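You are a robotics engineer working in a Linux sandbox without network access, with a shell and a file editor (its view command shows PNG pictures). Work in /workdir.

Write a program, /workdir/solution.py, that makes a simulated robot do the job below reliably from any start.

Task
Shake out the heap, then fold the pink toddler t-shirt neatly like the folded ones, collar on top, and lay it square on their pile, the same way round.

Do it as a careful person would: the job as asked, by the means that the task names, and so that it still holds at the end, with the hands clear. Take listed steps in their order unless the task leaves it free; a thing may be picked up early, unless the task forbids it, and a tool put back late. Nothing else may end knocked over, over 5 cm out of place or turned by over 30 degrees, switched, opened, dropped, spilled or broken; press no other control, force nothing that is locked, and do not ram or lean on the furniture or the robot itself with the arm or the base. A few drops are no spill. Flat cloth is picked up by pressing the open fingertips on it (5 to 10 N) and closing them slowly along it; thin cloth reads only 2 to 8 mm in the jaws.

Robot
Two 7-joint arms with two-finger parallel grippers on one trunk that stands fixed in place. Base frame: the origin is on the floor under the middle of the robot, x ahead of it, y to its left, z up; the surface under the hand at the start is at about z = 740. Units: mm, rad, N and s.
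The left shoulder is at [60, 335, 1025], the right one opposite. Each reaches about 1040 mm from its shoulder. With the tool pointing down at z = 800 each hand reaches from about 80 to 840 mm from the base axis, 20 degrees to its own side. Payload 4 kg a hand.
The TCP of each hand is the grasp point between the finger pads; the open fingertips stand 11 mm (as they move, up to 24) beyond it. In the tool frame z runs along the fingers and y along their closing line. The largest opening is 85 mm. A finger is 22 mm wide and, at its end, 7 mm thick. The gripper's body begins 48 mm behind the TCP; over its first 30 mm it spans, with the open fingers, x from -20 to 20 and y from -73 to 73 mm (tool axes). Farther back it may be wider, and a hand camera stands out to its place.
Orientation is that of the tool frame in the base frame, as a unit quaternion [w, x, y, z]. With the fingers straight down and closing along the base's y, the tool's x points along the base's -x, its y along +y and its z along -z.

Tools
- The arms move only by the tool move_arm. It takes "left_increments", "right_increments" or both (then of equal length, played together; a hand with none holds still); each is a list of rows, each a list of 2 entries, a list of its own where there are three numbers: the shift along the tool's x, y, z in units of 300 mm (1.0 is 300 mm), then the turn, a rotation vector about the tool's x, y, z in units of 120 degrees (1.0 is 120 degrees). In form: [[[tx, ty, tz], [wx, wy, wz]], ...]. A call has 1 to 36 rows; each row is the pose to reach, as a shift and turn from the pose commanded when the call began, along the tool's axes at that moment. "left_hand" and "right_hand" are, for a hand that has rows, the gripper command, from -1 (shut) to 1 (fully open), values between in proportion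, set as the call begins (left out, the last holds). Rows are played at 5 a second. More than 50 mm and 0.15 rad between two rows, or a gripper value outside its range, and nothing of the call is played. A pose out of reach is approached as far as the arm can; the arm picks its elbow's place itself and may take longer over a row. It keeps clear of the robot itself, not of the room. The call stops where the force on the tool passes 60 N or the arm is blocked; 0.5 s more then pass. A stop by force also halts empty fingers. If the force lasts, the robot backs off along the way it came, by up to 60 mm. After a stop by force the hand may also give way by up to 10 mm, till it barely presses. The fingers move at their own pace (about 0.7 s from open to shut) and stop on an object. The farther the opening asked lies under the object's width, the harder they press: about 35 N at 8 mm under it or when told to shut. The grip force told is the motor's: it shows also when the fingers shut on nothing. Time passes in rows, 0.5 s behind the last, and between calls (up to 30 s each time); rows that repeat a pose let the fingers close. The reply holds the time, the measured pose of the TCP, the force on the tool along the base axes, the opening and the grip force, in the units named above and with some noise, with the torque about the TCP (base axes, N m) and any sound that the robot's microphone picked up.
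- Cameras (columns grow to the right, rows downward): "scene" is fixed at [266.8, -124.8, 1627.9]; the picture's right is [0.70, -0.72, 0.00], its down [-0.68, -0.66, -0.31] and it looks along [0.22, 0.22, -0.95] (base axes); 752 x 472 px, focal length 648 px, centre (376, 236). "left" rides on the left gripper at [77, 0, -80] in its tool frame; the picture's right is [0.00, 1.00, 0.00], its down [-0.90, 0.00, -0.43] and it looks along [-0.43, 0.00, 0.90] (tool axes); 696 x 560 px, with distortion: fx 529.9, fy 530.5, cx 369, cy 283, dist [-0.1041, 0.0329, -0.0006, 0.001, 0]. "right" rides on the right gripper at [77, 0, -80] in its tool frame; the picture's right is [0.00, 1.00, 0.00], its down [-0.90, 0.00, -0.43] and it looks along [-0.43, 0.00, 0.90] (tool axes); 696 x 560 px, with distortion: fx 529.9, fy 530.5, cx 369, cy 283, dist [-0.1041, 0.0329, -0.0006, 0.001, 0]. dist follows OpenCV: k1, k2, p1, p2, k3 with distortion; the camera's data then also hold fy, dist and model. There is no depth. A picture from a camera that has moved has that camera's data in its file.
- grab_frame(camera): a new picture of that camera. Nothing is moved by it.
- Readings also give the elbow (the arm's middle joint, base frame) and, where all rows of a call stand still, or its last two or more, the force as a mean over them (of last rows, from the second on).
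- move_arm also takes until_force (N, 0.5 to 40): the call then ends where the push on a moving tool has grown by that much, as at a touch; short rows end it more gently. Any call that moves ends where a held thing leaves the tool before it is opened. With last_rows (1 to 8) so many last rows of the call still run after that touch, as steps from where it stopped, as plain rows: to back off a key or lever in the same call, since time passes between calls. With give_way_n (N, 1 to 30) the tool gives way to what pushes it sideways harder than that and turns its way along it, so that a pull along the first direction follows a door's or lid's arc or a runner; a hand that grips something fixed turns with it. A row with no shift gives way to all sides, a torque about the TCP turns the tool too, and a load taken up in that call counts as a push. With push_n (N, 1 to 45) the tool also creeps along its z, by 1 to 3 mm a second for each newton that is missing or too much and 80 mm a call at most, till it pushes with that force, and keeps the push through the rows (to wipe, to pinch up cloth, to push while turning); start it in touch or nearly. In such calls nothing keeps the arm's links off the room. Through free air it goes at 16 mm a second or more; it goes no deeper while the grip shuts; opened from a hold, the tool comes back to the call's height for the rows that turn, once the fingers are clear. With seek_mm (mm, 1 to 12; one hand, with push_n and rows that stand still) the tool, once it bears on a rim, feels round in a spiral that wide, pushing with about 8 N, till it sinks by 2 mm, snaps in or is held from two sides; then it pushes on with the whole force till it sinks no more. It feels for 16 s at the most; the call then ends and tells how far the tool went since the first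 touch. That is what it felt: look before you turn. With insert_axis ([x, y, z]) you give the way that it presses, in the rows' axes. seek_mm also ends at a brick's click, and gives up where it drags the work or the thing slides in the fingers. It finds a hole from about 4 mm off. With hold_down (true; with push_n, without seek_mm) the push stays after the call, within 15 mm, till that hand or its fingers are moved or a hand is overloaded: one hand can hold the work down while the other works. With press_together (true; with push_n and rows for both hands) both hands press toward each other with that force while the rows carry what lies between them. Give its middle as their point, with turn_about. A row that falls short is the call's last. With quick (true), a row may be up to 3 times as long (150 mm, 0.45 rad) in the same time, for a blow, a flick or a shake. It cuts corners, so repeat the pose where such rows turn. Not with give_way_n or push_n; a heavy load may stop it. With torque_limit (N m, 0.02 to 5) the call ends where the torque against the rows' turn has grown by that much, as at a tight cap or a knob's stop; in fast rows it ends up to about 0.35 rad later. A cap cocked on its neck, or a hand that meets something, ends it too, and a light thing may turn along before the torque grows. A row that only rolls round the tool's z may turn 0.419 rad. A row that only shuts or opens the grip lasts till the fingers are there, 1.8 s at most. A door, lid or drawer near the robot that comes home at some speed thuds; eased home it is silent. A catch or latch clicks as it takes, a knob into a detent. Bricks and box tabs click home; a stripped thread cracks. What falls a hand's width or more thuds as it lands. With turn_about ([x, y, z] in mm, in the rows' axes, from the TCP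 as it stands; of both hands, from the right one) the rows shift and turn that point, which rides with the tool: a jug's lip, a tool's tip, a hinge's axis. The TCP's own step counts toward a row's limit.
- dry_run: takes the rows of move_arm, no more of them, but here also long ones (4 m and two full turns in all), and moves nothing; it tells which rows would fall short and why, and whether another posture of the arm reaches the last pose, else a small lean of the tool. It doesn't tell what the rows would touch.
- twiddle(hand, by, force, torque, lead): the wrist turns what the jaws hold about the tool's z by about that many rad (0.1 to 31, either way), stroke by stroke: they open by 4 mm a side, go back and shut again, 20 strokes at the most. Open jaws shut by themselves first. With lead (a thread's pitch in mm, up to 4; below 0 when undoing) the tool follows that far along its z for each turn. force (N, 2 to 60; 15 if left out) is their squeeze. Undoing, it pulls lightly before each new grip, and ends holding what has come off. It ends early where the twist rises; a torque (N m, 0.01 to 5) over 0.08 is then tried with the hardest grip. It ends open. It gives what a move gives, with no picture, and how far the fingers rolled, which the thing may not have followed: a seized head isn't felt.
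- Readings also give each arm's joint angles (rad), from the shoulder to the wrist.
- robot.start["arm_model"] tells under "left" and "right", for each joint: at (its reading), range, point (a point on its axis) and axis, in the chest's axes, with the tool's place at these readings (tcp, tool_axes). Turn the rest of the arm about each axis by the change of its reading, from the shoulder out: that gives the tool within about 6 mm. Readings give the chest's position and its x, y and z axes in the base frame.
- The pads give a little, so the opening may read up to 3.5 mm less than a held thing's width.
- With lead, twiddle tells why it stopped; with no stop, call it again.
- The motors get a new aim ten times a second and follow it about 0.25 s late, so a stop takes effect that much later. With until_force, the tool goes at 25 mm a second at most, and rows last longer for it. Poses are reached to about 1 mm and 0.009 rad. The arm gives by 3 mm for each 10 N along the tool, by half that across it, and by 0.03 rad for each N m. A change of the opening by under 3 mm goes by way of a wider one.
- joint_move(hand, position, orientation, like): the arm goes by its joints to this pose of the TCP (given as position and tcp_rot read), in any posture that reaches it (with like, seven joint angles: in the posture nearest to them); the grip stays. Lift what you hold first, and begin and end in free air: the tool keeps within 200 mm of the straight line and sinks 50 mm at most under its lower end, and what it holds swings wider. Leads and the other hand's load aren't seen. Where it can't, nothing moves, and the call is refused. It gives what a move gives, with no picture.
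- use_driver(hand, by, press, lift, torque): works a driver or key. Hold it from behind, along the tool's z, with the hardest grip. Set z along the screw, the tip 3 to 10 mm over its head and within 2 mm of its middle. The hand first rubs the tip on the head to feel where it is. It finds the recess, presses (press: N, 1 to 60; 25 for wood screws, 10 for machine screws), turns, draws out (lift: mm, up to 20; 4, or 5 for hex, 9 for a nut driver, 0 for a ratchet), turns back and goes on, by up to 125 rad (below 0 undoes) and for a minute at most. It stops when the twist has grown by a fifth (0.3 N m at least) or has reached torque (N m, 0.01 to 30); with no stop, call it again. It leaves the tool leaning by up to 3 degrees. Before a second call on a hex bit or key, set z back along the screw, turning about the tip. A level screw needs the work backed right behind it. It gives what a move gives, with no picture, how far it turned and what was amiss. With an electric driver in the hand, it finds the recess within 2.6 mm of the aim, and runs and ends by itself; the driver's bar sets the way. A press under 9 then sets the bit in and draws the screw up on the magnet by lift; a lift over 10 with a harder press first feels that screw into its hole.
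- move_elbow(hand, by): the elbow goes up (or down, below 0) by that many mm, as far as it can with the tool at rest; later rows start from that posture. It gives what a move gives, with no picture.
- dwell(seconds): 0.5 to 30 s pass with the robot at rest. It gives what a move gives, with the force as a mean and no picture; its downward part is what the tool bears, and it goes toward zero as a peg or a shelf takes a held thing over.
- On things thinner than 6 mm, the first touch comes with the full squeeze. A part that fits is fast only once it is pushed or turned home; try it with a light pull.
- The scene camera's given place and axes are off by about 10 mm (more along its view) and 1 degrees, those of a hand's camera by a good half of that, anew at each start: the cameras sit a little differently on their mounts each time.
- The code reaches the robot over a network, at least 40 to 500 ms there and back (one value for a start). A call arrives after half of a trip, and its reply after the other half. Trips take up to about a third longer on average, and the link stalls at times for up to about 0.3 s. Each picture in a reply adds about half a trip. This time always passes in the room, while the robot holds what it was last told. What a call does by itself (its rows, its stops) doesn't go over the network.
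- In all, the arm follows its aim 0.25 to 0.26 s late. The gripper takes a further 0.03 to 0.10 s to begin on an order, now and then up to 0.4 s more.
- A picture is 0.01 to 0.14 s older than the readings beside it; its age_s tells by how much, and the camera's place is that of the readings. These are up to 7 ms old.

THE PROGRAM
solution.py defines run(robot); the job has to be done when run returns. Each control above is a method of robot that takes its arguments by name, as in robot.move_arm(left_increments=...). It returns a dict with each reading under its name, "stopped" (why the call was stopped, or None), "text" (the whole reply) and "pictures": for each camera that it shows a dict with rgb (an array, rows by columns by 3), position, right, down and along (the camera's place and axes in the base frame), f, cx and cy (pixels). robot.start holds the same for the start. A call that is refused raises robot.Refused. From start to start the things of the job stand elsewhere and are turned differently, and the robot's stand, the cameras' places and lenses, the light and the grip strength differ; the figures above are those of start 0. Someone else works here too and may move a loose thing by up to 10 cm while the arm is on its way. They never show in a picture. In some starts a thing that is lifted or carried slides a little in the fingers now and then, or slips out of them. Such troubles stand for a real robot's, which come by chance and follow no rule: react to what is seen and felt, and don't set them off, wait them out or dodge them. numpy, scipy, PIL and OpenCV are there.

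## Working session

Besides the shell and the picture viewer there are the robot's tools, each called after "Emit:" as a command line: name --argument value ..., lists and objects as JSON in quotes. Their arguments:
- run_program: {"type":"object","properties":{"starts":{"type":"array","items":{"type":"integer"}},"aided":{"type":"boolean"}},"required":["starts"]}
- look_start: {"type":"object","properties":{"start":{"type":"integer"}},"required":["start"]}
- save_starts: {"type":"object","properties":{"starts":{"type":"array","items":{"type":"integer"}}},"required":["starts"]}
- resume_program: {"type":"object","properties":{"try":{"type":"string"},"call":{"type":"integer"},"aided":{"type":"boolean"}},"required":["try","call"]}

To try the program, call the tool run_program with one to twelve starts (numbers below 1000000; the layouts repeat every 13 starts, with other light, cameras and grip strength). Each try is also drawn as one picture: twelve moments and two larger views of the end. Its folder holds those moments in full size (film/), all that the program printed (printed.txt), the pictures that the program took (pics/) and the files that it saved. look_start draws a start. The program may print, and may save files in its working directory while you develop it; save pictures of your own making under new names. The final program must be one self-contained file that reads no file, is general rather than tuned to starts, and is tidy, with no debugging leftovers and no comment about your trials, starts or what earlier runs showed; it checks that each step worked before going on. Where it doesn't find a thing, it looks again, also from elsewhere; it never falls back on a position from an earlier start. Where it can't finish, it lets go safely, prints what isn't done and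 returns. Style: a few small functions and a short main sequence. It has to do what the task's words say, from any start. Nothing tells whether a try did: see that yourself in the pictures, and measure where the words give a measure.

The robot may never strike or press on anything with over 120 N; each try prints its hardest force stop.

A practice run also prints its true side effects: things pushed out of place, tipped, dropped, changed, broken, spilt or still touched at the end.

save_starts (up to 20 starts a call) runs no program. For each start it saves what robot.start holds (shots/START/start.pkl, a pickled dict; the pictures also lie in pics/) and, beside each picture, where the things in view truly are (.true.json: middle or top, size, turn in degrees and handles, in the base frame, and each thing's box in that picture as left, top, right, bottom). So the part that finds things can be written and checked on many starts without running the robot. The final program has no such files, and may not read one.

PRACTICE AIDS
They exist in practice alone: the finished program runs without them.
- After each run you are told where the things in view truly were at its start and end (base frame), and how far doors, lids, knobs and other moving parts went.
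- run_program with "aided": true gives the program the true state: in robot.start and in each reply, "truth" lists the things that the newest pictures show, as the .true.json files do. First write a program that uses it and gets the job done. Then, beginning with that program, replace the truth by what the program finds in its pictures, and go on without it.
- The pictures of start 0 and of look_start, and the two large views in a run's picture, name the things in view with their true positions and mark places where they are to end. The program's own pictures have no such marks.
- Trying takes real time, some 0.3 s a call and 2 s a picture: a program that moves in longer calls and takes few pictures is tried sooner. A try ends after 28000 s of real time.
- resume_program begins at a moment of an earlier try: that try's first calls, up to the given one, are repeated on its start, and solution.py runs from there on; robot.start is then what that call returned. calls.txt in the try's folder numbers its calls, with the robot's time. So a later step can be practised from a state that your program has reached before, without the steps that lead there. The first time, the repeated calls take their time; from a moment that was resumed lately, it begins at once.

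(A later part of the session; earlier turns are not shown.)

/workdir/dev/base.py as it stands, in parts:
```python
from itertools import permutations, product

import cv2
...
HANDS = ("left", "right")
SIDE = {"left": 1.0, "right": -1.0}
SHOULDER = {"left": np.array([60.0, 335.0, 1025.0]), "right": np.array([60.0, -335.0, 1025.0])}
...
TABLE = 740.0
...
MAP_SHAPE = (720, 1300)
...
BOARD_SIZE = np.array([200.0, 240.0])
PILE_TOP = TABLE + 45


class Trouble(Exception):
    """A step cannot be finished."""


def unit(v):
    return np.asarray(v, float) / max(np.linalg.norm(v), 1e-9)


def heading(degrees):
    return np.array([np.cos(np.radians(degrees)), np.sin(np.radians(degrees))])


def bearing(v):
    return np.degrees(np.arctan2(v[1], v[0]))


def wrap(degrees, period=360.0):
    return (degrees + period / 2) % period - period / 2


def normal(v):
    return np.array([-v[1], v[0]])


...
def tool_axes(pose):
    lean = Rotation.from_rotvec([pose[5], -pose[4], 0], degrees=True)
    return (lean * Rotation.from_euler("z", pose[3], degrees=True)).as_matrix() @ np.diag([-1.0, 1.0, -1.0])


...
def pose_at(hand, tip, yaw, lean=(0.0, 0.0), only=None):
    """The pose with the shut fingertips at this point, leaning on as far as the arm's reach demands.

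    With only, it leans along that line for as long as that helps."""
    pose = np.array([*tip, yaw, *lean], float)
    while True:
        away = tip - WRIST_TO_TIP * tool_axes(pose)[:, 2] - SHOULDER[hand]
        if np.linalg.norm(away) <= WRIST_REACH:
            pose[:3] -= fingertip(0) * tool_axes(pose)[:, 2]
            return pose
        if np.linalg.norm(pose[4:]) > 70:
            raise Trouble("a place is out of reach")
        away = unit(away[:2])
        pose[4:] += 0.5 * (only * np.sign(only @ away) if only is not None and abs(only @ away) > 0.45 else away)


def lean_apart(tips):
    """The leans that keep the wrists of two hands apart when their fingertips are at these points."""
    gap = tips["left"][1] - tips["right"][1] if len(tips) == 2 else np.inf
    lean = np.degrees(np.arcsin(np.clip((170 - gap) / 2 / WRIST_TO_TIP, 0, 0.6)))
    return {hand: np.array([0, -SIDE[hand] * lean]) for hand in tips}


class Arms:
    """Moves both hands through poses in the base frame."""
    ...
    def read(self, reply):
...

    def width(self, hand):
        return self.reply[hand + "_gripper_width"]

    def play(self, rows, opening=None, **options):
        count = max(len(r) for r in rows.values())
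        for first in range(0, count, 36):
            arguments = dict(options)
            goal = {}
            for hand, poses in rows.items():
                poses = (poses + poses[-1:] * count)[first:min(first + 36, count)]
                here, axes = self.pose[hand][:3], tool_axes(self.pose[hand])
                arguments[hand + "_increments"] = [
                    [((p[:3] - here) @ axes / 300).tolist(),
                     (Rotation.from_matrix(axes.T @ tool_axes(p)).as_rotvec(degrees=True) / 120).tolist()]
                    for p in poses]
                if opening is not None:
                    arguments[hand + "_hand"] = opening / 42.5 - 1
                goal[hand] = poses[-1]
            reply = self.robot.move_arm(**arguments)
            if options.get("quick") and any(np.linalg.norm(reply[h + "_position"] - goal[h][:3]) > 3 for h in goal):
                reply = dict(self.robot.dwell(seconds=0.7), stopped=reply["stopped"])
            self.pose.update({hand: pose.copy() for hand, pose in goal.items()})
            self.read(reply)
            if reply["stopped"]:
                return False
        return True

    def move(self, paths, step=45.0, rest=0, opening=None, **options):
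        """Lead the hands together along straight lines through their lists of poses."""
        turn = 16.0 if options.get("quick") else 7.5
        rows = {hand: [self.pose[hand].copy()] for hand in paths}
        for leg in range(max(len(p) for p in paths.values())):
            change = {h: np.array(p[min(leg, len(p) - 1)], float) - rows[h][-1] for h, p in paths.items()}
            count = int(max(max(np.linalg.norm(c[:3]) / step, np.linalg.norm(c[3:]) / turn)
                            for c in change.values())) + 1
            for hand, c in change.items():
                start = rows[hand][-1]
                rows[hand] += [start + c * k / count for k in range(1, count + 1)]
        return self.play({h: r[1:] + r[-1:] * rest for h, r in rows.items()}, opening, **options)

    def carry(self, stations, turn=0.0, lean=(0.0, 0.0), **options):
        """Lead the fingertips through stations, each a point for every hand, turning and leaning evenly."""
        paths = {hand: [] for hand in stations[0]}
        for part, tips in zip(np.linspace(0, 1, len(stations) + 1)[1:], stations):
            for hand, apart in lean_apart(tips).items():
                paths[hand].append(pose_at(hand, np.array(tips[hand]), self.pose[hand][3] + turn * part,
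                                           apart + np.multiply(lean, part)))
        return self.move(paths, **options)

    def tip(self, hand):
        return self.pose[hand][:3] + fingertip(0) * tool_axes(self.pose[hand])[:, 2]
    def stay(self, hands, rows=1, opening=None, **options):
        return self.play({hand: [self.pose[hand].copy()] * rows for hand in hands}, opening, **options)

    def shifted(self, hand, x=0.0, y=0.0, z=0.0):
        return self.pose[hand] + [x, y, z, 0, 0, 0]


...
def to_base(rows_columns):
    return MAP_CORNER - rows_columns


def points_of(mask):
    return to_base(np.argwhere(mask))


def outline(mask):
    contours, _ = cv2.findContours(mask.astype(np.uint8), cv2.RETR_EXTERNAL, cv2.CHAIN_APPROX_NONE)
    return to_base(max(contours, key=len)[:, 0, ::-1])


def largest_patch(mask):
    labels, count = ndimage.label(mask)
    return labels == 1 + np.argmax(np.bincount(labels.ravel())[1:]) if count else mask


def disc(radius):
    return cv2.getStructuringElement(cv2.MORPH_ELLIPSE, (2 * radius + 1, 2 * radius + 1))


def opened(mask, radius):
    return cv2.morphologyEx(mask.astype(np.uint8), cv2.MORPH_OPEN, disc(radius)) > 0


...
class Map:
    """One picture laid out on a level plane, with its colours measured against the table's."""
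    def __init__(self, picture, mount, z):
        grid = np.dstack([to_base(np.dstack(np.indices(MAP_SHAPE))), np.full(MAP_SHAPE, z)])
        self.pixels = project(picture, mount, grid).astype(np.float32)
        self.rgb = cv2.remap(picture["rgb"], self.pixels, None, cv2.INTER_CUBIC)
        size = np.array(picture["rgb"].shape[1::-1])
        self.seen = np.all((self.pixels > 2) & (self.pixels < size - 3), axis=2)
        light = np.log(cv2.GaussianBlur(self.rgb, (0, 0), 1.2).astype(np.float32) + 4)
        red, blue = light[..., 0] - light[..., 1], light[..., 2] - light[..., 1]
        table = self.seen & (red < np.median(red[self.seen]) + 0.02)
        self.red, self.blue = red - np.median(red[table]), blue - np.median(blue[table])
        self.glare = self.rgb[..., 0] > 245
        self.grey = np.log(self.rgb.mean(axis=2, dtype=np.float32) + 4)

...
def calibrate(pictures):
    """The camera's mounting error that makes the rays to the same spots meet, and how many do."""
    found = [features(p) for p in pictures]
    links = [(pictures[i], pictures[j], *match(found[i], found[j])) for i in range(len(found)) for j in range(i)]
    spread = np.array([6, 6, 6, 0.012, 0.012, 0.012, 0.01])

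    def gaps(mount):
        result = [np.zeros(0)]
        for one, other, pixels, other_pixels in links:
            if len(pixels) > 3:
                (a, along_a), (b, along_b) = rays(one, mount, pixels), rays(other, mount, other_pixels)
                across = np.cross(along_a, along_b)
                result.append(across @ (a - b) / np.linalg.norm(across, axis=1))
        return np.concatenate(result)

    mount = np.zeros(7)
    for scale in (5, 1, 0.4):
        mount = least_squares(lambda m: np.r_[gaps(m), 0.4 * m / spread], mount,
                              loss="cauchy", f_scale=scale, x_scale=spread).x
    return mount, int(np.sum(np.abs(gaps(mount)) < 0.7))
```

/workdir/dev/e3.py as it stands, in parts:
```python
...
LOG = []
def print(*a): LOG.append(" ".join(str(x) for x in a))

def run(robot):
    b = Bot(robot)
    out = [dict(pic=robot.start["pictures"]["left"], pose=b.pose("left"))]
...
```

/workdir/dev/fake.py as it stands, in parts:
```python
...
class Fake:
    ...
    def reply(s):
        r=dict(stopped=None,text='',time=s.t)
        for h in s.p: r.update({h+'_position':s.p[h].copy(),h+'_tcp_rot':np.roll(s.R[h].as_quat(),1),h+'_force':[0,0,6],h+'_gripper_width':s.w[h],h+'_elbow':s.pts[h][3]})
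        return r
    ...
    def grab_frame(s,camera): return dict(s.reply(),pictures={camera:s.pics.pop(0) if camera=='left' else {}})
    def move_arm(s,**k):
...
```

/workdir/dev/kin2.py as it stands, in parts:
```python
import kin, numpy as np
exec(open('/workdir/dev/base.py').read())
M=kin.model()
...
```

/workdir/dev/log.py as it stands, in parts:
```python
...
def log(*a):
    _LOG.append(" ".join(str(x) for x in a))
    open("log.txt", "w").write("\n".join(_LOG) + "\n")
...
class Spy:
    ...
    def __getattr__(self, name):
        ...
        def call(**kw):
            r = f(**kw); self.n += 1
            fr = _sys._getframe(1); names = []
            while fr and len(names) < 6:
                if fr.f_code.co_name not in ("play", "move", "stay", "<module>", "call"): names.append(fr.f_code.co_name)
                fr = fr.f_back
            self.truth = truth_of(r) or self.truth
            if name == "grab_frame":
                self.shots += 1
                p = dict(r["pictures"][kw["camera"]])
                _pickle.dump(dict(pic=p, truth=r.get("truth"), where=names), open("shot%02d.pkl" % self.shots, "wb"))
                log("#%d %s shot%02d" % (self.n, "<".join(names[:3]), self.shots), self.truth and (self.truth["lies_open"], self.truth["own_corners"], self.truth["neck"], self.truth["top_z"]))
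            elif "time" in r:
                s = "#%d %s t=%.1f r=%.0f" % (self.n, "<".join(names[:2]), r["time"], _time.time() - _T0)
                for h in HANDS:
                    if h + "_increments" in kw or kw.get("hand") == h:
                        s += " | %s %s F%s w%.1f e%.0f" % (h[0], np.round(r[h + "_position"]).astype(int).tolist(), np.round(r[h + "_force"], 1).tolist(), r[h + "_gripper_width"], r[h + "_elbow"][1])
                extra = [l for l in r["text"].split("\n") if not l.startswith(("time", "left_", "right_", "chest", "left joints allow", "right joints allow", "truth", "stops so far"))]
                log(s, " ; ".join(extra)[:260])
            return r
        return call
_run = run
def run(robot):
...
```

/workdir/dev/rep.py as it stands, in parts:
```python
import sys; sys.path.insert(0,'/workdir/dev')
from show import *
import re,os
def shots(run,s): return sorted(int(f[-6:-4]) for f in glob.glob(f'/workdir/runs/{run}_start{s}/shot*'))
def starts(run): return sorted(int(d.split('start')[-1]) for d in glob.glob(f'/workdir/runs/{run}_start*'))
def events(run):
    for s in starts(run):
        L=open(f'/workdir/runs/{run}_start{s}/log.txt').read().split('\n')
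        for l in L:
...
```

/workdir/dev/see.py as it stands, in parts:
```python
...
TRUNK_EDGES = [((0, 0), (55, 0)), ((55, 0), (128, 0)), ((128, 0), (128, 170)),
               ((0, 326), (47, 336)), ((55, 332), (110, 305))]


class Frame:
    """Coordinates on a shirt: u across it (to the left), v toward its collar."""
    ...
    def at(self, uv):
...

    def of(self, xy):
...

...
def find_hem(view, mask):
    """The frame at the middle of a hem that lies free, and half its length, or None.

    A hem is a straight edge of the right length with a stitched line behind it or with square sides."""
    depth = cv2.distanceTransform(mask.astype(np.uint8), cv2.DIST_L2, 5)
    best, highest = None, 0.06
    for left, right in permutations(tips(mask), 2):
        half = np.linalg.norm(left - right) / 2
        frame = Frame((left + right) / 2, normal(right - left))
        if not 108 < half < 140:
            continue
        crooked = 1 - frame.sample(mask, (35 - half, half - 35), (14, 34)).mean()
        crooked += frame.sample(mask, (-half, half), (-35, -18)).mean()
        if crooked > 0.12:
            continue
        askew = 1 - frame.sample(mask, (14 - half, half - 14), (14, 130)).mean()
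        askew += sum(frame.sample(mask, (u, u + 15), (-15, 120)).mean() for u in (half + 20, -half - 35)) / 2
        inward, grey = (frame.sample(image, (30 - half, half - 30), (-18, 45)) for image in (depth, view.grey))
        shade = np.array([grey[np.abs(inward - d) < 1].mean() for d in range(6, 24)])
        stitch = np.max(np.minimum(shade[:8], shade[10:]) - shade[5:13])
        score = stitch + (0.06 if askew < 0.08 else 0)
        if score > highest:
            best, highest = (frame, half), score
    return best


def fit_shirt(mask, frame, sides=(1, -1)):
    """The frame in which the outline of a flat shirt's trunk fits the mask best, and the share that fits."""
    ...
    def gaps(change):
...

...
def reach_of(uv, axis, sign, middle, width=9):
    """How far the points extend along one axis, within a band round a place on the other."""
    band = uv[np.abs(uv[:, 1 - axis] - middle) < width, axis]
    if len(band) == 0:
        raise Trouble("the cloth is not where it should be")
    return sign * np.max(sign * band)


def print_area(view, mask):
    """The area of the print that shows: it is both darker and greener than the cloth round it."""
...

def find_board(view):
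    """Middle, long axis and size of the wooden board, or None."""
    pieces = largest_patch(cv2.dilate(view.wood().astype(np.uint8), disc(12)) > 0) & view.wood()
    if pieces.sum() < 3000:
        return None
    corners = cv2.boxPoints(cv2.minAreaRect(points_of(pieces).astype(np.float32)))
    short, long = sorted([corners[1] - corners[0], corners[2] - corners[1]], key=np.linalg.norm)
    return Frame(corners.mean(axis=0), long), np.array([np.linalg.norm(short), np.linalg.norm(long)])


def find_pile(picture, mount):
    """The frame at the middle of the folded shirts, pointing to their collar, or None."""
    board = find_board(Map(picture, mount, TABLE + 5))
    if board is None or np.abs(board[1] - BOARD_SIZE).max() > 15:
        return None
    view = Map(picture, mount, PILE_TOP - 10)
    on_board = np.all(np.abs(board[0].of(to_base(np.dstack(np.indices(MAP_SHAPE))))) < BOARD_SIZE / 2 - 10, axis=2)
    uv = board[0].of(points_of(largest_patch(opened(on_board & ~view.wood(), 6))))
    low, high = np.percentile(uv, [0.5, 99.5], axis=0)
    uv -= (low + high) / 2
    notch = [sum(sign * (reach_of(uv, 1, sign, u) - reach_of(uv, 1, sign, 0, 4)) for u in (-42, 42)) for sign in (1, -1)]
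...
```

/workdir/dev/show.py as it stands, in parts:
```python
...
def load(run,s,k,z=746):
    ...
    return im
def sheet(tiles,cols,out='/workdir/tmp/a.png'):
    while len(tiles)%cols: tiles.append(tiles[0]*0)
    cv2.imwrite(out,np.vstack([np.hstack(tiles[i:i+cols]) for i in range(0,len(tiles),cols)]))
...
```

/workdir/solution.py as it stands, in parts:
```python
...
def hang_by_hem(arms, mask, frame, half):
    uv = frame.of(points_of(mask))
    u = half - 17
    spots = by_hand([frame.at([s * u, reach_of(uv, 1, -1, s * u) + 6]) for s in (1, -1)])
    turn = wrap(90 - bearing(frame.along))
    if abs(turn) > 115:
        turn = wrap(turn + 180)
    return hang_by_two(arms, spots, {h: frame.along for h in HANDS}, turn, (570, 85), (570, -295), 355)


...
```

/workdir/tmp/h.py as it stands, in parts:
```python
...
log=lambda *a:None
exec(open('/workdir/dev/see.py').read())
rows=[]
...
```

```bash
cd /workdir && mkdir -p old && cp dev/base.py dev/see.py old/ && python - <<'E'
import re
b=open('dev/base.py').read()
b=b.replace('''from itertools import permutations, product
''','''"""Shake out a t-shirt, fold it and lay it on the pile of folded ones."""
from itertools import combinations, permutations, product
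''')
b=b.replace('''class Trouble(Exception):
    """A step cannot be finished."""
''','''class Trouble(Exception):
    """A step did not work."""


def require(condition, complaint):
    if not condition:
        raise Trouble(complaint)
''')
b=b.replace('''        if np.linalg.norm(pose[4:]) > 70:
            raise Trouble("a place is out of reach")
''','''        require(np.linalg.norm(pose[4:]) < 70, "a place is out of reach")
''')
b=b.replace('''    def width(self, hand):
        return self.reply[hand + "_gripper_width"]
''','''    def holds(self, hand):
        return 0.7 < self.reply[hand + "_gripper_width"] < 16
''')
b=b.replace('''            if reply["stopped"]:
                return False
        return True
''','''            if reply["stopped"]:
                return require("until_force" in options, reply["stopped"])
''')
b=b.replace("        return self.play({h: r[1:]","        self.play({h: r[1:]")
b=b.replace('''        return self.move(paths, **options)
''','''        self.move(paths, **options)
        require(all(map(self.holds, paths)), "the cloth slipped out of the fingers")
''')
b=b.replace("        return self.play({hand: [self.pose[hand].copy()] * rows","        self.play({hand: [self.pose[hand].copy()] * rows")
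b=b.replace('''        self.seen = np.all((self.pixels > 2) & (self.pixels < size - 3), axis=2)
''','''        fingers = (self.pixels[..., 1] > picture["cy"] + 100) & (np.abs(self.pixels[..., 0] - picture["cx"]) > 150)
        self.seen = np.all((self.pixels > 2) & (self.pixels < size - 3), axis=2) & ~fingers
''')
b=b.replace('''that makes the rays to the same spots meet, and how many do."""''','''that makes the rays to the same spots meet."""''')
b=b.replace("    return mount, int(np.sum(np.abs(gaps(mount)) < 0.7))","    return mount")
open('dev/base.py','w').write(b)
s=open('dev/see.py').read()
s=s.replace("108 < half < 140","110 < half < 140")
s=s.replace('''    if len(band) == 0:
        raise Trouble("the cloth is not where it should be")
    return sign * np.max(sign * band)
''','''    require(len(band), "the cloth is not where it should be")
    return sign * np.max(sign * band)


def side_edges(frame, mask):
    """Where the left and the right edge of the cloth cross the stations along the trunk."""
    uv = frame.of(points_of(mask))
    return np.array([[reach_of(uv, 0, side, v) for v in STATIONS] for side in (1, -1)])


def rectangle(mask, along):
    """The frame (pointing nearest to along) and the size of the smallest rectangle round the mask."""
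    corners = cv2.boxPoints(cv2.minAreaRect(points_of(mask).astype(np.float32)))
    turn = wrap(bearing(corners[1] - corners[0]) - bearing(along), 90)
    frame = Frame(corners.mean(axis=0), heading(bearing(along) + turn))
    return frame, np.ptp(frame.of(corners), axis=0)
''')
s=s.replace('''((55, 332), (110, 305))]
''','''((55, 332), (110, 305))]
STATIONS = np.array([30, 90, 150, 210, 270])
''')
s=s[:s.index("def find_board")]+'''def find_board(view):
    """The frame and the size of the wooden board, or None."""
    wood = view.wood()
    pieces = largest_patch(cv2.dilate(wood.astype(np.uint8), disc(12)) > 0) & wood
    if pieces.sum() < 3000:
        return None
    frame, size = rectangle(pieces, (1, 0))
    return (frame, size) if size[0] < size[1] else (Frame(frame.origin, frame.across), size[::-1])


def find_pile(view, board):
    """The frame at the middle of the folded shirts on the board, pointing to their collar, or None."""
    on_board = np.all(np.abs(board.of(to_base(np.dstack(np.indices(MAP_SHAPE))))) < BOARD_SIZE / 2 - 10, axis=2)
    uv = board.of(points_of(largest_patch(opened(on_board & ~view.wood(), 6))))
    low, high = np.percentile(uv, [0.5, 99.5], axis=0)
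    uv -= (low + high) / 2
    notch = sum(reach_of(uv, 1, end, u) - reach_of(uv, 1, end, 0, 4) for end in (1, -1) for u in (-42, 42))
    log("pile", np.round(high - low), round(notch))  # dev
    return Frame(board.at((low + high) / 2), board.along * np.sign(notch)) if abs(notch) > 4 else None
'''
open('dev/see.py','w').write(s)
E
cat > dev/main.py <<'E'


# ---------------------------------------------------------------- looking

WORK = np.array([570.0, -70.0])
PARK = {"left": np.array([520, 330, 1050, 180, 0, 0.0]), "right": np.array([500, -480, 1000, -180, 0, 0.0])}
SURVEY = np.array([[580, 290, 1080, 90, 0, -10], [540, 330, 1150, 180, 25, 0], [540, 180, 1100, 260, 0, 15]], float)
SEARCH = np.array([[556, -90], [570, 370], [556, -330], [680, 100]], float)
V = {}  # dev


class Eye:
    """The left hand's camera, calibrated from a few views of the table."""

    def __init__(self, arms):
        self.arms = arms
        pictures = [arms.reply["pictures"]["left"], *map(self.picture_from, SURVEY), self.picture_of(SEARCH[0])]
        self.mount = calibrate(pictures)
        _pickle.dump(self.mount, open("mount.pkl", "wb"))  # dev

    def picture_from(self, pose):
        self.arms.move({"left": [pose], "right": [PARK["right"]]}, step=90, quick=True, rest=1, opening=85)
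        return self.arms.robot.grab_frame(camera="left")["pictures"]["left"]

    def picture_of(self, centre, height=1240):
        x, y = np.clip(centre, (480, -50), (680, 470))
        aside = np.degrees(np.arctan2(centre[1] - y, 600))
        return self.picture_from(np.array([x - 36, y, height, 180, 25, aside]))

    def shirt(self, z=TABLE + 5):
        """A map with the whole shirt in it, and the shirt's mask."""
        for centre in SEARCH:
            for last in (False, False, True):
                view = Map(self.picture_of(centre), self.mount, z)
                mask = view.shirt()
                if mask.sum() < 2000:
                    break
                if last or view.seen[cv2.dilate(mask.astype(np.uint8), disc(4)) > 0].all():
                    return view, mask
                centre = points_of(mask).mean(axis=0) - [40, 0]
        raise Trouble("the shirt is not in sight")

    def pile(self):
        """The frames of the pile and of the board under it."""
        for centre in np.roll(SEARCH, -1, axis=0):
            for height in (1240, 1150, 1190, 1110):
                picture = self.picture_of(centre, height)
                found = find_board(Map(picture, self.mount, TABLE + 5))
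                if found is None:
                    break
                board, size = found
                if height < 1240 and np.abs(size - BOARD_SIZE).max() < 15:
                    pile = find_pile(Map(picture, self.mount, PILE_TOP - 10), board)
                    if pile:
                        return pile, board
                centre = board.origin
        raise Trouble("the pile is not in sight")


# ---------------------------------------------------------------- pinching

YAW_RANGE = (25, 300)
HAND_SPHERES = np.array([[0, 0, 0, 25], [0, 35, -50, 30], [0, -35, -50, 30], [77, 0, -90, 28],
                         [0, 0, -120, 45], [45, 0, -160, 45], [0, 0, -200, 48], [0, 0, -300, 50]], float)


def hand_spheres(pose):
    return pose[:3] + HAND_SPHERES[:, :3] @ tool_axes(pose).T


def clearance(one, other):
    radii = HAND_SPHERES[:, 3]
    return np.min(np.linalg.norm(hand_spheres(one)[:, None] - hand_spheres(other), axis=2) - radii[:, None] - radii)


def distance(hand, spot):
    return np.linalg.norm(spot - SHOULDER[hand][:2])


def handy(left, right):
    """Whether the left and the right hand can pinch these two spots at once."""
    ahead, beside = left - right
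    crossing = right[1] if ahead > 0 else -left[1]
    return (np.hypot(ahead, beside) > 180 and max(distance("left", left), distance("right", right)) < 820
            and (beside > 0.5 * abs(ahead) or beside > -0.3 * abs(ahead) and crossing < 90))


def share_out(one, other):
    """The two spots as (left, right), if the hands can take them either way round."""
    return max((pair for pair in ((one, other), (other, one)) if handy(*pair)), key=lambda p: p[0][1], default=None)


def grip_poses(spots, inward, turn):
    """Poses that close along these directions, keep the hands apart and leave the wrists room to turn."""
    options = []
    for hand, apart in lean_apart(spots).items():
        hinge = normal(unit(inward[hand]))
        if spots[hand][0] < max(spot[0] for spot in spots.values()) - 100:
            apart[0] = 1.5 * abs(apart[1])
        pose = pose_at(hand, np.r_[spots[hand], TABLE], bearing(hinge), hinge * (hinge @ apart), hinge)
        options.append([pose + [0, 0, 0, 180 * k, 0, 0] for k in range(-3, 4)])

    def cost(poses):
        total = 10 * max(0, 50 - clearance(*poses)) if len(poses) == 2 else 0
        for hand, pose in zip(spots, poses):
            for yaw in SIDE[hand] * (pose[3] + np.array([0, turn])):
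                total += 20 * max(0, YAW_RANGE[0] - yaw, yaw - YAW_RANGE[1]) + 0.1 * abs(yaw - 170)
            total += 10 * max(0, TABLE + 95 - hand_spheres(pose)[3, 2])
        return total

    return dict(zip(spots, min(product(*options), key=cost)))


def press_and_close(arms, hands):
    for _ in range(5):
        arms.stay(hands, 3, push_n=6)
        if all(arms.reply[hand + "_force"][2] > 3 for hand in hands):
            break
    arms.stay(hands, opening=0, push_n=6)


def pinch(arms, spots, inward, opening, turn=0.0):
    """Pinch the cloth at a spot for each hand; a hand that stays empty tries again, farther in."""
    poses = grip_poses(spots, inward, turn)
    log("pinch", {h: np.round(p).tolist() for h, p in poses.items()}, round(clearance(*poses.values())) if len(poses) == 2 else "")  # dev
    require(len(poses) == 1 or clearance(*poses.values()) > 15, "the hands would meet")
    paths = {hand: [PARK[hand]] for hand in HANDS}
    for hand, pose in poses.items():
        pose[2] += 6 + 11 * np.sin(np.radians(np.linalg.norm(pose[4:])))
        aside = np.r_[spots[hand] + [0, SIDE[hand] * 110], 960]
        paths[hand] = [pose_at(hand, aside, pose[3], pose[4:]), pose + [0, 0, 75, 0, 0, 0]]
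    if "left" not in spots:
        arms.move({"left": paths.pop("left")}, step=90, quick=True)
    arms.move(paths, step=90, quick=True, opening=opening, rest=1)
    arms.move({hand: [pose] for hand, pose in poses.items()}, step=5, until_force=5)
    press_and_close(arms, spots)
    for wider in (8, 16):
        empty = [hand for hand in spots if not arms.holds(hand)]
        if empty:
            log("MISSED", empty)  # dev
            arms.move({h: [arms.shifted(h, z=25)] for h in empty}, step=15)
            arms.stay(empty, opening=opening + wider)
            arms.move({h: [arms.shifted(h, *(4 * unit(inward[h])), -20)] for h in empty}, step=10)
            press_and_close(arms, empty)
    require(all(map(arms.holds, spots)), "the fingers caught no cloth")


def let_go(arms, hands, opening=32, back=(0.0, 0.0)):
    """Open the hands and take them up and apart."""
    arms.stay(hands, opening=opening)
    paths = {}
    for hand in hands:
        tip = arms.tip(hand) + [*back, 45]
        clear = np.r_[tip[:2] + [0, SIDE[hand] * 60], max(tip[2], 900)]
        paths[hand] = [pose_at(hand, p, arms.pose[hand][3], arms.pose[hand][4:]) for p in (tip, clear)]
    arms.move(paths)


def set_down(arms):
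    """After any trouble: lay what the hands still hold on the middle of the table and let go."""
    try:
        holding = [hand for hand in HANDS if arms.holds(hand)]
        if holding and max(arms.tip(hand)[2] for hand in holding) > TABLE + 25:
            let_go(arms, [hand for hand in HANDS if hand not in holding])
            tips = {hand: arms.tip(hand) for hand in holding}
            shift = WORK - np.mean([tip[:2] for tip in tips.values()], axis=0)
            arms.carry([{h: np.r_[tip[:2] + shift * part, z or max(tip[2], 950)] for h, tip in tips.items()}
                        for part, z in ((0, None), (1, None), (1, TABLE + 50))])
    except Trouble as trouble:
        print("While setting the shirt down:", trouble)
    let_go(arms, HANDS)


# ---------------------------------------------------------------- shaking out and spreading

def shake(arms, hands):
    arms.play({h: [arms.shifted(h, z=-70), arms.shifted(h)] * 2 + [arms.shifted(h)] for h in hands}, quick=True)


def corner_grip(mask, tip):
    """The spot just inside a corner, and the direction into the cloth."""
    points = points_of(mask)
    inward = unit(points[np.linalg.norm(points - tip, axis=1) < 45].mean(axis=0) - tip)
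    return tip + 14 * inward, inward


def hang_by_one(arms, spot, inward):
    """Lift the shirt by one spot, shake it and draw it out along the table."""
    hand = "right" if distance("right", spot) < max(720, distance("left", spot)) else "left"
    pinch(arms, {hand: spot}, {hand: inward}, 36)
    arms.carry([{hand: point} for point in (np.r_[spot, 1000], (560, 60, 1165))])
    shake(arms, [hand])
    arms.carry([{hand: point} for point in ((560, 120, 1125), (560, -290, TABLE + 11))])
    let_go(arms, [hand], 35)


def hang_by_two(arms, spots, inward, opening, turn, start, end, height):
    """Lift the shirt by two spots, turn it, pull it taut, shake it and lay it down from start to end."""
    pinch(arms, dict(zip(HANDS, spots)), dict(zip(HANDS, inward)), opening, turn)
    chord, middle = spots[0] - spots[1], (spots[0] + spots[1]) / 2
    span = np.linalg.norm(chord) - 4

    def pair(centre, z, span, part=1.0):
        half = heading(bearing(chord) + turn * part) * span / 2
        return {hand: np.r_[centre + SIDE[hand] * half, TABLE + z] for hand in HANDS}

    arms.carry([pair(middle, 70, span, 0)])
    arms.carry([pair(middle + (WORK - middle) * part, 70 + 315 * min(1, 1.4 * part), span, part)
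                for part in (1 / 3, 2 / 3, 1)], turn)
    arms.carry([pair(WORK, 385, 460)], until_force=3, step=5)
    span = np.linalg.norm(arms.tip("left") - arms.tip("right")) - 10
    log("span", span)  # dev
    arms.carry([pair(WORK, 385, span)])
    shake(arms, HANDS)
    start, end = WORK + start, WORK + end
    arms.carry([pair(start, height, span)], rest=2)
    arms.carry([pair(end - 35 * unit(end - start), 16, span), pair(end, 8, span)])
    let_go(arms, HANDS, 35)


def tip_spots(mask, tried):
    """Two corners far apart. After such a hang the one that hung lowest lies farthest away and is taken next."""
    pairs = combinations(tips(mask, 35), 2)
    if tried[-1] == "tips":
        rim = outline(mask)
        pairs = [(rim[np.argmax(rim[:, 0])], rim[np.argmax(rim @ [-0.5, side])]) for side in (1, -1)]
    choose = min if tried[-2:] == ["tips", "tips"] else max
    pairs = filter(None, (share_out(*pair) for pair in pairs))
    return choose(pairs, key=lambda pair: np.linalg.norm(pair[0] - pair[1]), default=None)


def hang_by_tips(arms, mask, corners):
    spots, inward = zip(*(corner_grip(mask, corner) for corner in corners))
    hang_by_two(arms, spots, inward, 36, wrap(90 - bearing(spots[0] - spots[1])), (260, 0), (-130, 0), 345)


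def hem_spots(mask, frame, half):
    uv = frame.of(points_of(mask))
    return share_out(*(frame.at([u, reach_of(uv, 1, -1, u) + 6]) for u in (half - 17, 17 - half)))


def hang_by_hem(arms, frame, spots):
    """Lay the shirt out sideways, so that either hand can take either shoulder."""
    turn = wrap(90 - bearing(frame.along))
    if abs(wrap(bearing(spots[0] - spots[1]) + turn - 90)) > 115 or abs(turn) > 115:
        turn = wrap(turn + 180)
    hang_by_two(arms, spots, [frame.along] * 2, 28, turn, (0, 155), (0, -225), 355)


def shoulder_spots(mask, frame, turn_over):
    uv = frame.of(points_of(mask))
    spots = [frame.at([u, reach_of(uv, 1, 1, u, 3) - 8]) for u in ((-120, 120) if turn_over else (120, -120))]
    return spots if handy(*spots) else None


def hang_by_shoulders(arms, frame, spots):
    """Lay the shirt out with the collar away from the robot."""
    turn = wrap(90 - bearing(spots[0] - spots[1]))
    hang_by_two(arms, spots, [-frame.along] * 2, 28, turn, (-205, 0), (142, 0), 335)


def lies_ready(frame, share, mask, slack):
    """Whether the shirt lies flat enough, sleeves out, where both hands can fold it."""
    across = frame.of(points_of(mask))[:, 0]
    return (share > 1 - 0.07 * slack and mask.sum() > FLAT_AREA * (1 - 0.08 * slack)
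            and min(across.max(), -across.min()) > 170 and abs(bearing(frame.along)) < 12
            and np.linalg.norm(frame.at([0, 140]) - WORK) < 45)


def open_further(arms, mask, hem, frame, face_up, tried):
    """One more hang, by the best grip that the shirt offers and that is not going round in circles."""
    points = points_of(mask)
    if np.linalg.norm(points.mean(axis=0) - WORK) > 240 or tried[-2:] == ["one", "one"]:
        inner = points_of(ndimage.distance_transform_edt(mask) > 25)
        inner = inner if len(inner) else points
        tried.append("middle")
        return hang_by_one(arms, inner[np.random.randint(len(inner))], np.array([0, 1.0]))
    recent = tried[max([0] + [i for i, name in enumerate(tried) if name == "one"]):]
    shoulders = frame and recent.count("shoulders") < 3 and shoulder_spots(mask, frame, face_up)
    corners = hem and recent.count("hem") < 3 and hem_spots(mask, *hem)
    if frame and not shoulders and not corners and recent.count("shoulders") < 3:
        shoulders = shoulder_spots(mask, frame, not face_up)
    if shoulders:
        tried.append("shoulders")
        return hang_by_shoulders(arms, frame, shoulders)
    if corners:
        tried.append("hem")
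        return hang_by_hem(arms, hem[0], corners)
    corners = "one" in recent and recent.count("tips") < 3 and tip_spots(mask, tried)
    if corners:
        tried.append("tips")
        return hang_by_tips(arms, mask, corners)
    tried.append("one")
    corner = min(tips(mask, 35), key=lambda tip: min(distance(hand, tip) for hand in HANDS) > 740 or tip[0] < 375)
    hang_by_one(arms, *corner_grip(mask, corner))


def spread(arms, eye, slack):
    """Shake the shirt out until it lies flat and face down with the collar away; its frame and mask."""
    tried = []
    while arms.reply["time"] < TIME_LIMIT:
        view, mask = eye.shirt()
        hem = find_hem(view, mask)
        frame, share = fit_shirt(mask, hem[0]) if hem else (None, 0)
        face_up = print_area(view, mask) > 300
        log("area", mask.sum() / 100, "hem", hem and np.round(hem[0].origin).tolist(), "share", round(share, 2), "front", face_up, tried)  # dev
        if hem and not face_up and lies_ready(frame, share, mask, slack + 0.5 * max(0, tried.count("shoulders") - 1)):
            return frame, mask
        try:
            open_further(arms, mask, hem, frame if share > 0.8 else None, face_up, tried)
        except Trouble as trouble:
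            print("While spreading:", trouble)
            set_down(arms)
    raise Trouble("the shirt would not lie flat")


# ---------------------------------------------------------------- folding

def fold(arms, spots, goals, opening, end_height):
    """Pinch two spots on an edge and carry them over to their goals in an arch."""
    pinch(arms, spots, {hand: goals[hand] - spots[hand] for hand in HANDS}, opening)

    def on_arch(hand, angle):
        way = goals[hand] - spots[hand]
        height = end_height * min(1, angle) + 0.4 * np.linalg.norm(way) * np.sin(angle)
        return np.r_[spots[hand] + way * (1 - np.cos(angle)) / 2, TABLE + height]

    arms.carry([{hand: on_arch(hand, angle) for hand in HANDS}
                for angle in np.radians([15, 40, 65, 90, 115, 140, 165, 180])], step=20)
    let_go(arms, HANDS, 30)


def fold_side(arms, frame, mask, side, line):
    """Fold one side with its sleeve onto the back, at this distance from the middle."""
    uv = frame.of(points_of(mask)) * [side, 1]
    v = max(reach_of(uv, 1, -1, 112), 0) + 15
    hem = np.array([reach_of(uv, 0, 1, v, 3) - 7, v])
    sleeve = uv[uv[:, 1] > 160]
    sleeve = sleeve[np.argmax(sleeve @ [1, 0.3])] - [13, 0]
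    grips = dict(zip(HANDS, (sleeve, hem)[::side]))
    mirror = line + 6  # the pinch draws the shirt this far toward the fingers
    fold(arms, {hand: frame.at([side * u, v]) for hand, (u, v) in grips.items()},
         {hand: frame.at([side * (2 * mirror - u), v]) for hand, (u, v) in grips.items()}, 24, 14)


def fold_sides(arms, eye, frame, mask, slack):
    """Fold the shirt to a strip; its frame and mask."""
    fold_side(arms, frame, mask, 1, FOLDED_SIZE[0] / 2 - 2)
    _, mask = eye.shirt()
    frame, share = fit_shirt(mask, frame, (-1,))
    left, _ = side_edges(frame, mask)
    log("first side", np.round(left), round(share, 2))  # dev
    require(share > 0.7 and np.abs(left - FOLDED_SIZE[0] / 2).max() < 16 * slack, "the first side lies crooked")
    fold_side(arms, frame, mask, -1, FOLDED_SIZE[0] - 3 - left.mean())
    return look_at_strip(eye, frame, slack)


def look_at_strip(eye, frame, slack):
    _, mask = eye.shirt(TABLE + 8)
    frame, size = rectangle(mask, frame.along)
    frame = Frame(frame.at([0, -size[1] / 2]), frame.along)
    left, right = side_edges(frame, mask)
    slope, offset = np.polyfit(STATIONS, (left + right) / 2, 1)
    log("strip", np.round(size), np.round(left - right), np.round((left + right) / 2))  # dev
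    require(abs(size[1] - LENGTH) < 16 * slack and np.abs(left - right - FOLDED_SIZE[0]).max() < 18 * slack,
            "the sides lie crooked")
    return Frame(frame.at([offset, 0]), frame.along + slope * frame.across), mask


def fold_in_half(arms, frame, mask):
    """Fold the hem up to the collar."""
    uv = frame.of(points_of(mask))
    end = 1 if V["way"] == "collar" else -1
    line = uv[:, 1].max() - FOLDED_SIZE[1] + end * 11
    spots, goals = {}, {}
    for hand in HANDS:
        u = reach_of(uv, 0, SIDE[hand], 280 if end > 0 else 40) - SIDE[hand] * 19
        v = reach_of(uv, 1, end, u, 4) - end * (13 if end > 0 else 10)
        spots[hand], goals[hand] = frame.at([u, v]), frame.at([u, 2 * line - v])
    fold(arms, spots, goals, 30, 24)


def neat_packet(mask, along, slack):
    """The frame of the folded shirt, which has to be a well filled rectangle of the right size."""
    frame, size = rectangle(mask, along)
    log("packet", np.round(frame.origin), round(bearing(frame.along)), np.round(size), round(mask.sum() / size.prod(), 2))  # dev
    require(np.abs(size - FOLDED_SIZE).max() < 20 * slack and mask.sum() > (1 - 0.15 * slack) * size.prod(),
            "the folded shirt is untidy")
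    return frame


# ---------------------------------------------------------------- onto the pile

def turn_over(arms, packet, mask, pile):
    """Pinch the fold and roll the shirt over its open end, so that the collar comes on top."""
    uv = packet.of(points_of(mask))
    end = 1 if V["way"] == "collar" else -1
    v = reach_of(uv, 1, end, 0, 30)
    u = (reach_of(uv, 0, 1, v - 30 * end) + reach_of(uv, 0, -1, v - 30 * end)) / 2
    turn = wrap(bearing(pile.along) - bearing(packet.along)) + 180
    pinch(arms, {"left": packet.at([u, v - 10 * end])}, {"left": -end * packet.along}, 30, turn)
    if end < 0:
        roll = (0, 30), (-120, 50), (-100, 110), (-30, 150), (40, 150), (110, 115), (170, 60)
        arms.carry([{"left": np.r_[packet.at([u, v + way]), TABLE + z]} for way, z in roll], step=20)


def tow_onto(arms, pile, along):
    """Draw the shirt by its fold round the far end of the pile, then back over it, and let go."""
    radius = trail = 95
    pivot = pile.at([-radius, 130])
    here = np.r_[arms.tip("left")[:2], TABLE + 60]
    way = pivot - (here[:2] - trail * along)
    first = bearing(way) - np.degrees(np.arcsin(min(1, radius / np.linalg.norm(way))))
    last = bearing(pile.along) + 180

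    def on_bend(angle):
        z = np.interp(last - angle, [20, 90], [120, 60])
        return np.r_[pivot + radius * heading(angle - 90) + trail * heading(angle), TABLE + z]

    arms.carry([{"left": here + (on_bend(first) - here) * 0.3}], first - bearing(along), step=25)
    arms.carry([{"left": on_bend(first)}], step=25)
    arms.carry([{"left": on_bend(angle)} for angle in np.linspace(first, last, 11)[1:]], last - first, step=25)
    arms.carry([{"left": np.r_[pile.at([0, v]), PILE_TOP + z]} for v, z in ((-28, 37), (-66, 14))], step=15)
    let_go(arms, ["left"], 30, -40 * pile.along)


def check_on_pile(eye, pile, board, slack):
    picture = eye.picture_of(board.origin, 1150)
    found = find_board(Map(picture, eye.mount, TABLE + 5))
    view = Map(picture, eye.mount, PILE_TOP + 15)
    mask = view.shirt()
    require(found and mask.any() and np.linalg.norm(found[0].origin - board.origin) < 15, "the shirt missed the pile")
    packet = neat_packet(mask, pile.along, 1.2 * slack)
    log("final", np.round(pile.of(packet.origin)), round(wrap(bearing(packet.along) - bearing(pile.along))), print_area(view, mask))  # dev
    require(print_area(view, mask) > 200, "the collar is not on top")
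    require(np.linalg.norm(packet.origin - pile.origin) < 16 * slack
            and abs(wrap(bearing(packet.along) - bearing(pile.along))) < 9 * slack, "the shirt is not square on the pile")


# ---------------------------------------------------------------- the job

def fold_and_stack(arms, eye, slack):
    frame, mask = spread(arms, eye, slack)
    frame, mask = fold_sides(arms, eye, frame, mask, slack)
    fold_in_half(arms, frame, mask)
    pile, board = eye.pile()
    _, mask = eye.shirt(TABLE + 12)
    packet = neat_packet(mask, frame.along, slack)
    turn_over(arms, packet, mask, pile)
    tow_onto(arms, pile, packet.along)
    check_on_pile(eye, pile, board, slack)


def run(robot):
    V.update(way=["flip", "collar"][int(robot.start["left_position"][0]) % 2]); log("variant", V)  # dev
    arms = Arms(robot)
    eye = Eye(arms)
    for slack in np.arange(1, 2.5, 0.25):
        try:
            fold_and_stack(arms, eye, slack)
            print("The shirt lies folded on the pile.")
            return
        except (Trouble, robot.Refused) as trouble:
            print("Trouble:", trouble)
            set_down(arms)
        if arms.reply["time"] > TIME_LIMIT - 150:
            break
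    print("Not done: the shirt does not lie neatly folded on the pile.")
E
python - <<'E'
b=open('/workdir/dev/base.py').read()
b=b.replace('''PILE_TOP = TABLE + 45
''','''PILE_TOP = TABLE + 45
LENGTH = 338.0
FLAT_AREA = 98000.0
FOLDED_SIZE = np.array([163.0, 175.0])
TIME_LIMIT = 800.0
''')
open('/workdir/dev/base.py','w').write(b)
E
python -c "
import pickle
for s in range(13):
    try: print(s,pickle.load(open(f'shots/{s}/start.pkl','rb'))['left_position'])
    except Exception as e: print(s,e)"; ls shots
```

```text
0 [523.1, 147.1, 993.6]
1 [436.0, 146.0, 1088.6]
2 [428.3, 166.8, 1079.6]
3 [494.9, 224.4, 1052.2]
4 [433.3, 154.1, 1070.2]
5 [492.1, 230.2, 1001.4]
6 [522.5, 150.1, 993.7]
7 [499.5, 214.0, 1040.9]
8 [438.0, 139.7, 1080.7]
9 [523.9, 144.7, 1002.4]
10 [510.5, 186.6, 1039.9]
11 [428.5, 167.2, 1059.4]
12 [440.1, 132.2, 1044.1]
0
1
10
11
12
2
3
4
5
6
7
8
9
```

```bash
cd /workdir && python - <<'E'
m=open('dev/main.py').read()
m=m.replace('''    if abs(wrap(bearing(spots[0] - spots[1]) + turn - 90)) > 115 or abs(turn) > 115:''','''    if abs(turn) > 115:''')
m=m.replace('''["flip", "collar"][int(robot.start["left_position"][0]) % 2]''','''["flip", "collar"][int(robot.start["left_position"][2] > 1046)]''')
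a=m.index("def set_down"); b=m.index("# ---------------------------------------------------------------- shaking")
m=m[:a]+'''def set_down(arms):
    """After any trouble: lay what the hands still hold up on the middle of the table, and let go."""
    tips = {hand: arms.tip(hand) for hand in HANDS if arms.holds(hand) and arms.tip(hand)[2] > TABLE + 25}
    with suppress(Trouble):
        if tips:
            for hand in set(HANDS) - set(tips):
                let_go(arms, [hand])
                arms.move({hand: [PARK[hand]]})
            shift = WORK - np.mean([tip[:2] for tip in tips.values()], axis=0)
            arms.carry([{h: np.r_[tip[:2] + shift * part, max(tip[2], 950)] for h, tip in tips.items()} for part in (0, 1)])
            arms.carry([{h: np.r_[tip[:2] + shift, TABLE + 50] for h, tip in tips.items()}], step=25)
    with suppress(Trouble):
        let_go(arms, HANDS)


'''+m[b:]
m=m.replace('''        clear = np.r_[tip[:2] + [0, SIDE[hand] * 60], max(tip[2], 900)]''','''        clear = np.array([tip[0], np.clip(tip[1] + SIDE[hand] * 60, -480, 480), max(tip[2], 900)])''')
m=m.replace("        except (Trouble, robot.Refused) as trouble:","        except Trouble as trouble:")
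open('dev/main.py','w').write(m)
b=open('dev/base.py').read()
b=b.replace("from itertools import","from contextlib import suppress\nfrom itertools import")
b=b.replace('''            reply = self.robot.move_arm(**arguments)
''','''            try:
                reply = self.robot.move_arm(**arguments)
            except self.robot.Refused as refusal:
                raise Trouble(f"a move was refused: {refusal}") from refusal
''')
b=b.replace("TIME_LIMIT = 800.0","TIME_LIMIT = 520.0")
open('dev/base.py','w').write(b)
l=open('dev/log.py').read()
l=l.replace('''_run = run''','''def print(*a):
    log("PRINT", *a); _sys.stdout.write(" ".join(map(str, a)) + "\\n")
_run = run''')
l=l.replace('("play", "move", "stay", "<module>", "call")','("play", "move", "stay", "<module>", "call", "carry", "picture_from", "picture_of")')
open('dev/log.py','w').write(l)
E
cat dev/base.py dev/see.py dev/main.py dev/log.py > solution.py
cat > tmp/c.py <<'E'
import sys; sys.path.insert(0,'/workdir/dev')
from rep import *
exec(open('solution.py').read().split('# ---- development')[0]); log=lambda *a:print('    ',*a)
class E:
    def __init__(s,run,st,k): s.a=(run,st,k)
    def shirt(s,z=745):
        M,D=load(*s.a,z); m=M.shirt(); print('   whole',M.seen[cv2.dilate(m.astype(np.uint8), disc(4)) > 0].all(),end=''); return M,m
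for s in (0,2,3,4,5,6,7,8,10,11):
    n=shots('009',s)[-1]; print(s)
    M,m=E('009',s,n-5).shirt(); f,sh=fit_shirt(m,find_hem(M,m)[0]); print('   ready',lies_ready(f,sh,m,1))
    M,m=E('009',s,n-4).shirt(); f,sh=fit_shirt(m,f,(-1,)); print('   first',np.round(side_edges(f,m)[0]),round(sh,2))
    try: f2,m=look_at_strip(E('009',s,n-3),f,1); print('      ',round(bearing(f2.along)-bearing(f.along),1))
    except Trouble as t: print('   ',t)
    M,D=load('009',s,n-1,745); b,size=find_board(M); P=find_pile(load('009',s,n-1,775)[0],b); print('    pile',np.round(P.origin),round(bearing(P.along)))
E
python tmp/c.py
```

```text
0
   whole True   ready True
   whole True   first [86. 86. 83. 76. 70.] 0.99
   whole True     strip [163. 348.] [161. 162. 160. 154. 148.] [-0.  0.  0. -1. -2.]
       2.7
     pile [154. 164.] 17
    pile [624. 322.] -14
2
   whole True   ready True
   whole True   first [88. 88. 84. 78. 72.] 1.0
   whole True     strip [174. 345.] [172. 174. 166. 158. 148.] [ 1.  0. -0.  1.  2.]
       2.7
     pile [154. 164.] 16
    pile [623. 361.] 31
3
   whole True   ready True
   whole True   first [76. 78. 78. 75. 73.] 1.0
   whole True     strip [168. 345.] [162. 166. 166. 160. 157.] [-1. -0. -1. -1. -3.]
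       -1.4
     pile [154. 164.] 15
    pile [536. 324.] 27
4
   whole True   ready True
   whole True   first [80. 83. 81. 80. 81.] 0.96
   whole True     strip [162. 345.] [157. 160. 158. 153. 156.] [-2.  1.  2.  3.  2.]
       -0.1
     pile [154. 164.] 15
    pile [649. 356.] -14
5
   whole True   ready True
   whole True   first [80. 80. 79. 74. 69.] 0.95
   whole True     strip [169. 353.] [165. 167. 168. 158. 148.] [ 1.  0. -0.  1.  2.]
       -2.3
     pile [154. 165.] 15
    pile [549. 302.] 19
6
   whole True   ready True
   whole True   first [89. 89. 86. 80. 76.] 1.0
   whole True     strip [161. 347.] [161. 159. 157. 150. 144.] [ 0.  0.  0. -2. -4.]
    the sides lie crooked
     pile [157. 166.] 11
    pile [657. 307.] 19
7
   whole True   ready True
   whole True   first [89. 89. 82. 77. 67.] 0.94
   whole True     strip [181. 353.] [181. 175. 165. 155. 141.] [ 0. -2. -4. -3. -3.]
    the sides lie crooked
     pile [155. 164.] 15
    pile [594. 449.] 28
8
   whole True   ready False
   whole True   first [78. 80. 76. 65. 55.] 0.95
   whole True     strip [176. 349.] [173. 174. 165. 149. 132.] [-2.  1.  3.  3.  2.]
    the sides lie crooked
     pile [153. 164.] 16
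    pile [520. 421.] 3
10
   whole True   ready True
   whole True   first [90. 92. 88. 82. 77.] 1.0
   whole True     strip [169. 346.] [163. 168. 163. 151. 138.] [ 1. -0. -2. -6. -7.]
    the sides lie crooked
     pile [154. 164.] 18
    pile [540. 453.] 5
11
   whole True   ready True
   whole True   first [87. 85. 81. 77. 74.] 1.0
   whole True     strip [171. 352.] [168. 169. 166. 155. 144.] [ 1. -0. -1.  0.  3.]
    the sides lie crooked
     pile [154. 164.] 16
    pile [566. 344.] 26
```

```bash
cd /workdir && sed -i 's/^LENGTH = 338.0/LENGTH = 346.0/' dev/base.py && cat dev/base.py dev/see.py dev/main.py dev/log.py > solution.py && cat > tmp/k.py <<'E'
import sys,os; sys.path.insert(0,'/workdir/dev')
from fake import *
import pickle as _pickle
exec(open('/workdir/solution.py').read().split('# ---- development')[0]); log=lambda *a:print('.',*a) if a[0] not in('pinch','span') else None
os.chdir('/workdir/tmp')
P=lambda s,k:pickle.load(open(f'/workdir/runs/009_start{s}/shot%02d.pkl'%k,'rb'))['pic']
for s in (4,0):
    r=Fake(s,[P(s,k) for k in (1,2,3,4,4,5,6,7,8,9,10,11,13,13,12,14)])
    run(r); print(r.t)
arms=Arms(r)
class Ey(Eye):
    def __init__(s): s.arms=arms
eye=Ey(); r.pics=[None]*99
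for c in ((440,-50),(440,-400),(750,500),(480,470),(680,-400),(520,420),(680,100)):
  for h in (1240,1150,1110):
    eye.picture_of(np.array(c),h)
print('fetch')
for spot in ((660,306),(598,480),(500,430),(760,-70),(420,-400),(400,100)):
    eye.picture_of(WORK); hang_by_one(arms,np.array(spot,float),np.array([0,1.]))
print('slips')
for fr,turn in ((Frame((660,-70),(-1,0)),0),(Frame((430,-70),(1,0)),0)):
  for lost in HANDS:
   for at in (5,8,9):
    eye.picture_of(WORK); n=[0]; mv=r.move_arm
    def f(**k):
        out=mv(**k); n[0]+=1
        if n[0]==at+3: r.w[lost]=0; out=dict(r.reply(),stopped='slip')
        return out
    r.move_arm=f
    try: hang_by_hem(arms,fr,share_out(fr.at([110,6]),fr.at([-110,6]))); print('no trouble')
    except Trouble as t: set_down(arms)
    r.move_arm=mv
E
time python tmp/k.py
```

```text
. variant {'way': 'collar'}
. area 234.18 hem None share 0 front False []
. area 457.4 hem None share 0 front True ['one']
. area 888.9 hem [574.0, -314.0] share 1.0 front False ['one', 'tips']
. area 935.05 hem [420.0, -67.0] share 0.96 front False ['one', 'tips', 'shoulders']
. first side [80. 83. 81. 79. 81.] 0.96
. strip [162. 345.] [157. 160. 158. 153. 156.] [-2.  1.  2.  3.  2.]
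   ['carry', 'fold', 'fold_in_half'] gap 46 err 1 q7 2.7 ey 335 {'left': [449.0, -10.0, 788.0], 'right': [458.0, -133.0, 788.0]}
   ['stay', 'let_go', 'fold'] gap 46 err 0 q7 2.7 ey 335 {'left': [449.0, -10.0, 788.0], 'right': [458.0, -133.0, 788.0]}
   ['let_go', 'fold', 'fold_in_half'] gap 46 err 0 q7 2.7 ey 335 {'left': [449.0, 50.0, 924.0], 'right': [458.0, -193.0, 924.0]}
. pile [154. 164.] 15
. packet [663. -72.] -1 [163. 172.] 0.93
   ['let_go', 'tow_onto', 'fold_and_stack'] gap 575 err 0 q7 1.8 ey 536 {'left': [546.0, 441.0, 924.0]}
   ['picture_from', 'picture_of', 'check_on_pile'] gap 574 err 0 q7 1.4 ey 533 {'left': [621.0, 359.0, 1150.0], 'right': [500.0, -480.0, 1000.0]}
. packet [651. 361.] -11 [176. 174.] 0.88
. final [6. 1.] 3 916
The shirt lies folded on the pile.
166.99999999999997
. variant {'way': 'flip'}
. area 306.41 hem None share 0 front False []
. area 440.59 hem None share 0 front False ['one']
. area 892.76 hem [581.0, -314.0] share 1.0 front True ['one', 'tips']
. area 929.27 hem [427.0, -66.0] share 1.0 front False ['one', 'tips', 'shoulders']
. first side [86. 86. 83. 76. 70.] 0.99
. strip [163. 348.] [161. 162. 160. 154. 148.] [-0.  0.  0. -1. -2.]
   ['pinch', 'fold', 'fold_in_half'] gap 49 err 1 q7 2.6 ey 335 {'left': [434.0, 2.0, 846.0], 'right': [433.0, -125.0, 846.0]}
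   ['pinch', 'fold', 'fold_in_half'] gap 49 err 0 q7 2.6 ey 335 {'left': [434.0, 2.0, 832.0], 'right': [433.0, -125.0, 832.0]}
   ['stay', 'press_and_close', 'pinch'] gap 49 err 0 q7 2.6 ey 335 {'left': [434.0, 2.0, 832.0], 'right': [433.0, -125.0, 832.0]}
   ['stay', 'press_and_close', 'pinch'] gap 49 err 0 q7 2.6 ey 335 {'left': [434.0, 2.0, 832.0], 'right': [433.0, -125.0, 832.0]}
   ['carry', 'fold', 'fold_in_half'] gap 49 err 0 q7 2.6 ey 335 {'left': [727.0, 7.0, 788.0], 'right': [733.0, -122.0, 788.0]}
. pile [154. 164.] 17
. packet [505. -61.] 0 [168. 164.] 0.93
. packet [623. 321.] -19 [171. 165.] 0.92
. final [-1. -1.] -5 716
The shirt lies folded on the pile.
173.0
   ['picture_from', 'picture_of'] gap 537 err 179 q7 3.0 ey 492 {'left': [564.0, 522.0, 1407.0], 'right': [469.0, -276.0, 915.0]}
   ['picture_from', 'picture_of'] gap 265 err 139 q7 2.7 ey 459 {'left': [444.0, -50.0, 1150.0], 'right': [500.0, -480.0, 1000.0]}
fetch
   ['pinch', 'hang_by_one'] gap 391 err 0 q7 0.8 ey 590 {'left': [598.0, 480.0, 845.0], 'right': [500.0, -480.0, 1000.0]}
   ['pinch', 'hang_by_one'] gap 381 err 0 q7 0.8 ey 540 {'left': [500.0, 430.0, 845.0], 'right': [500.0, -480.0, 1000.0]}
slips
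real	0m24.742s
user	0m24.781s
sys	0m1.783s
```

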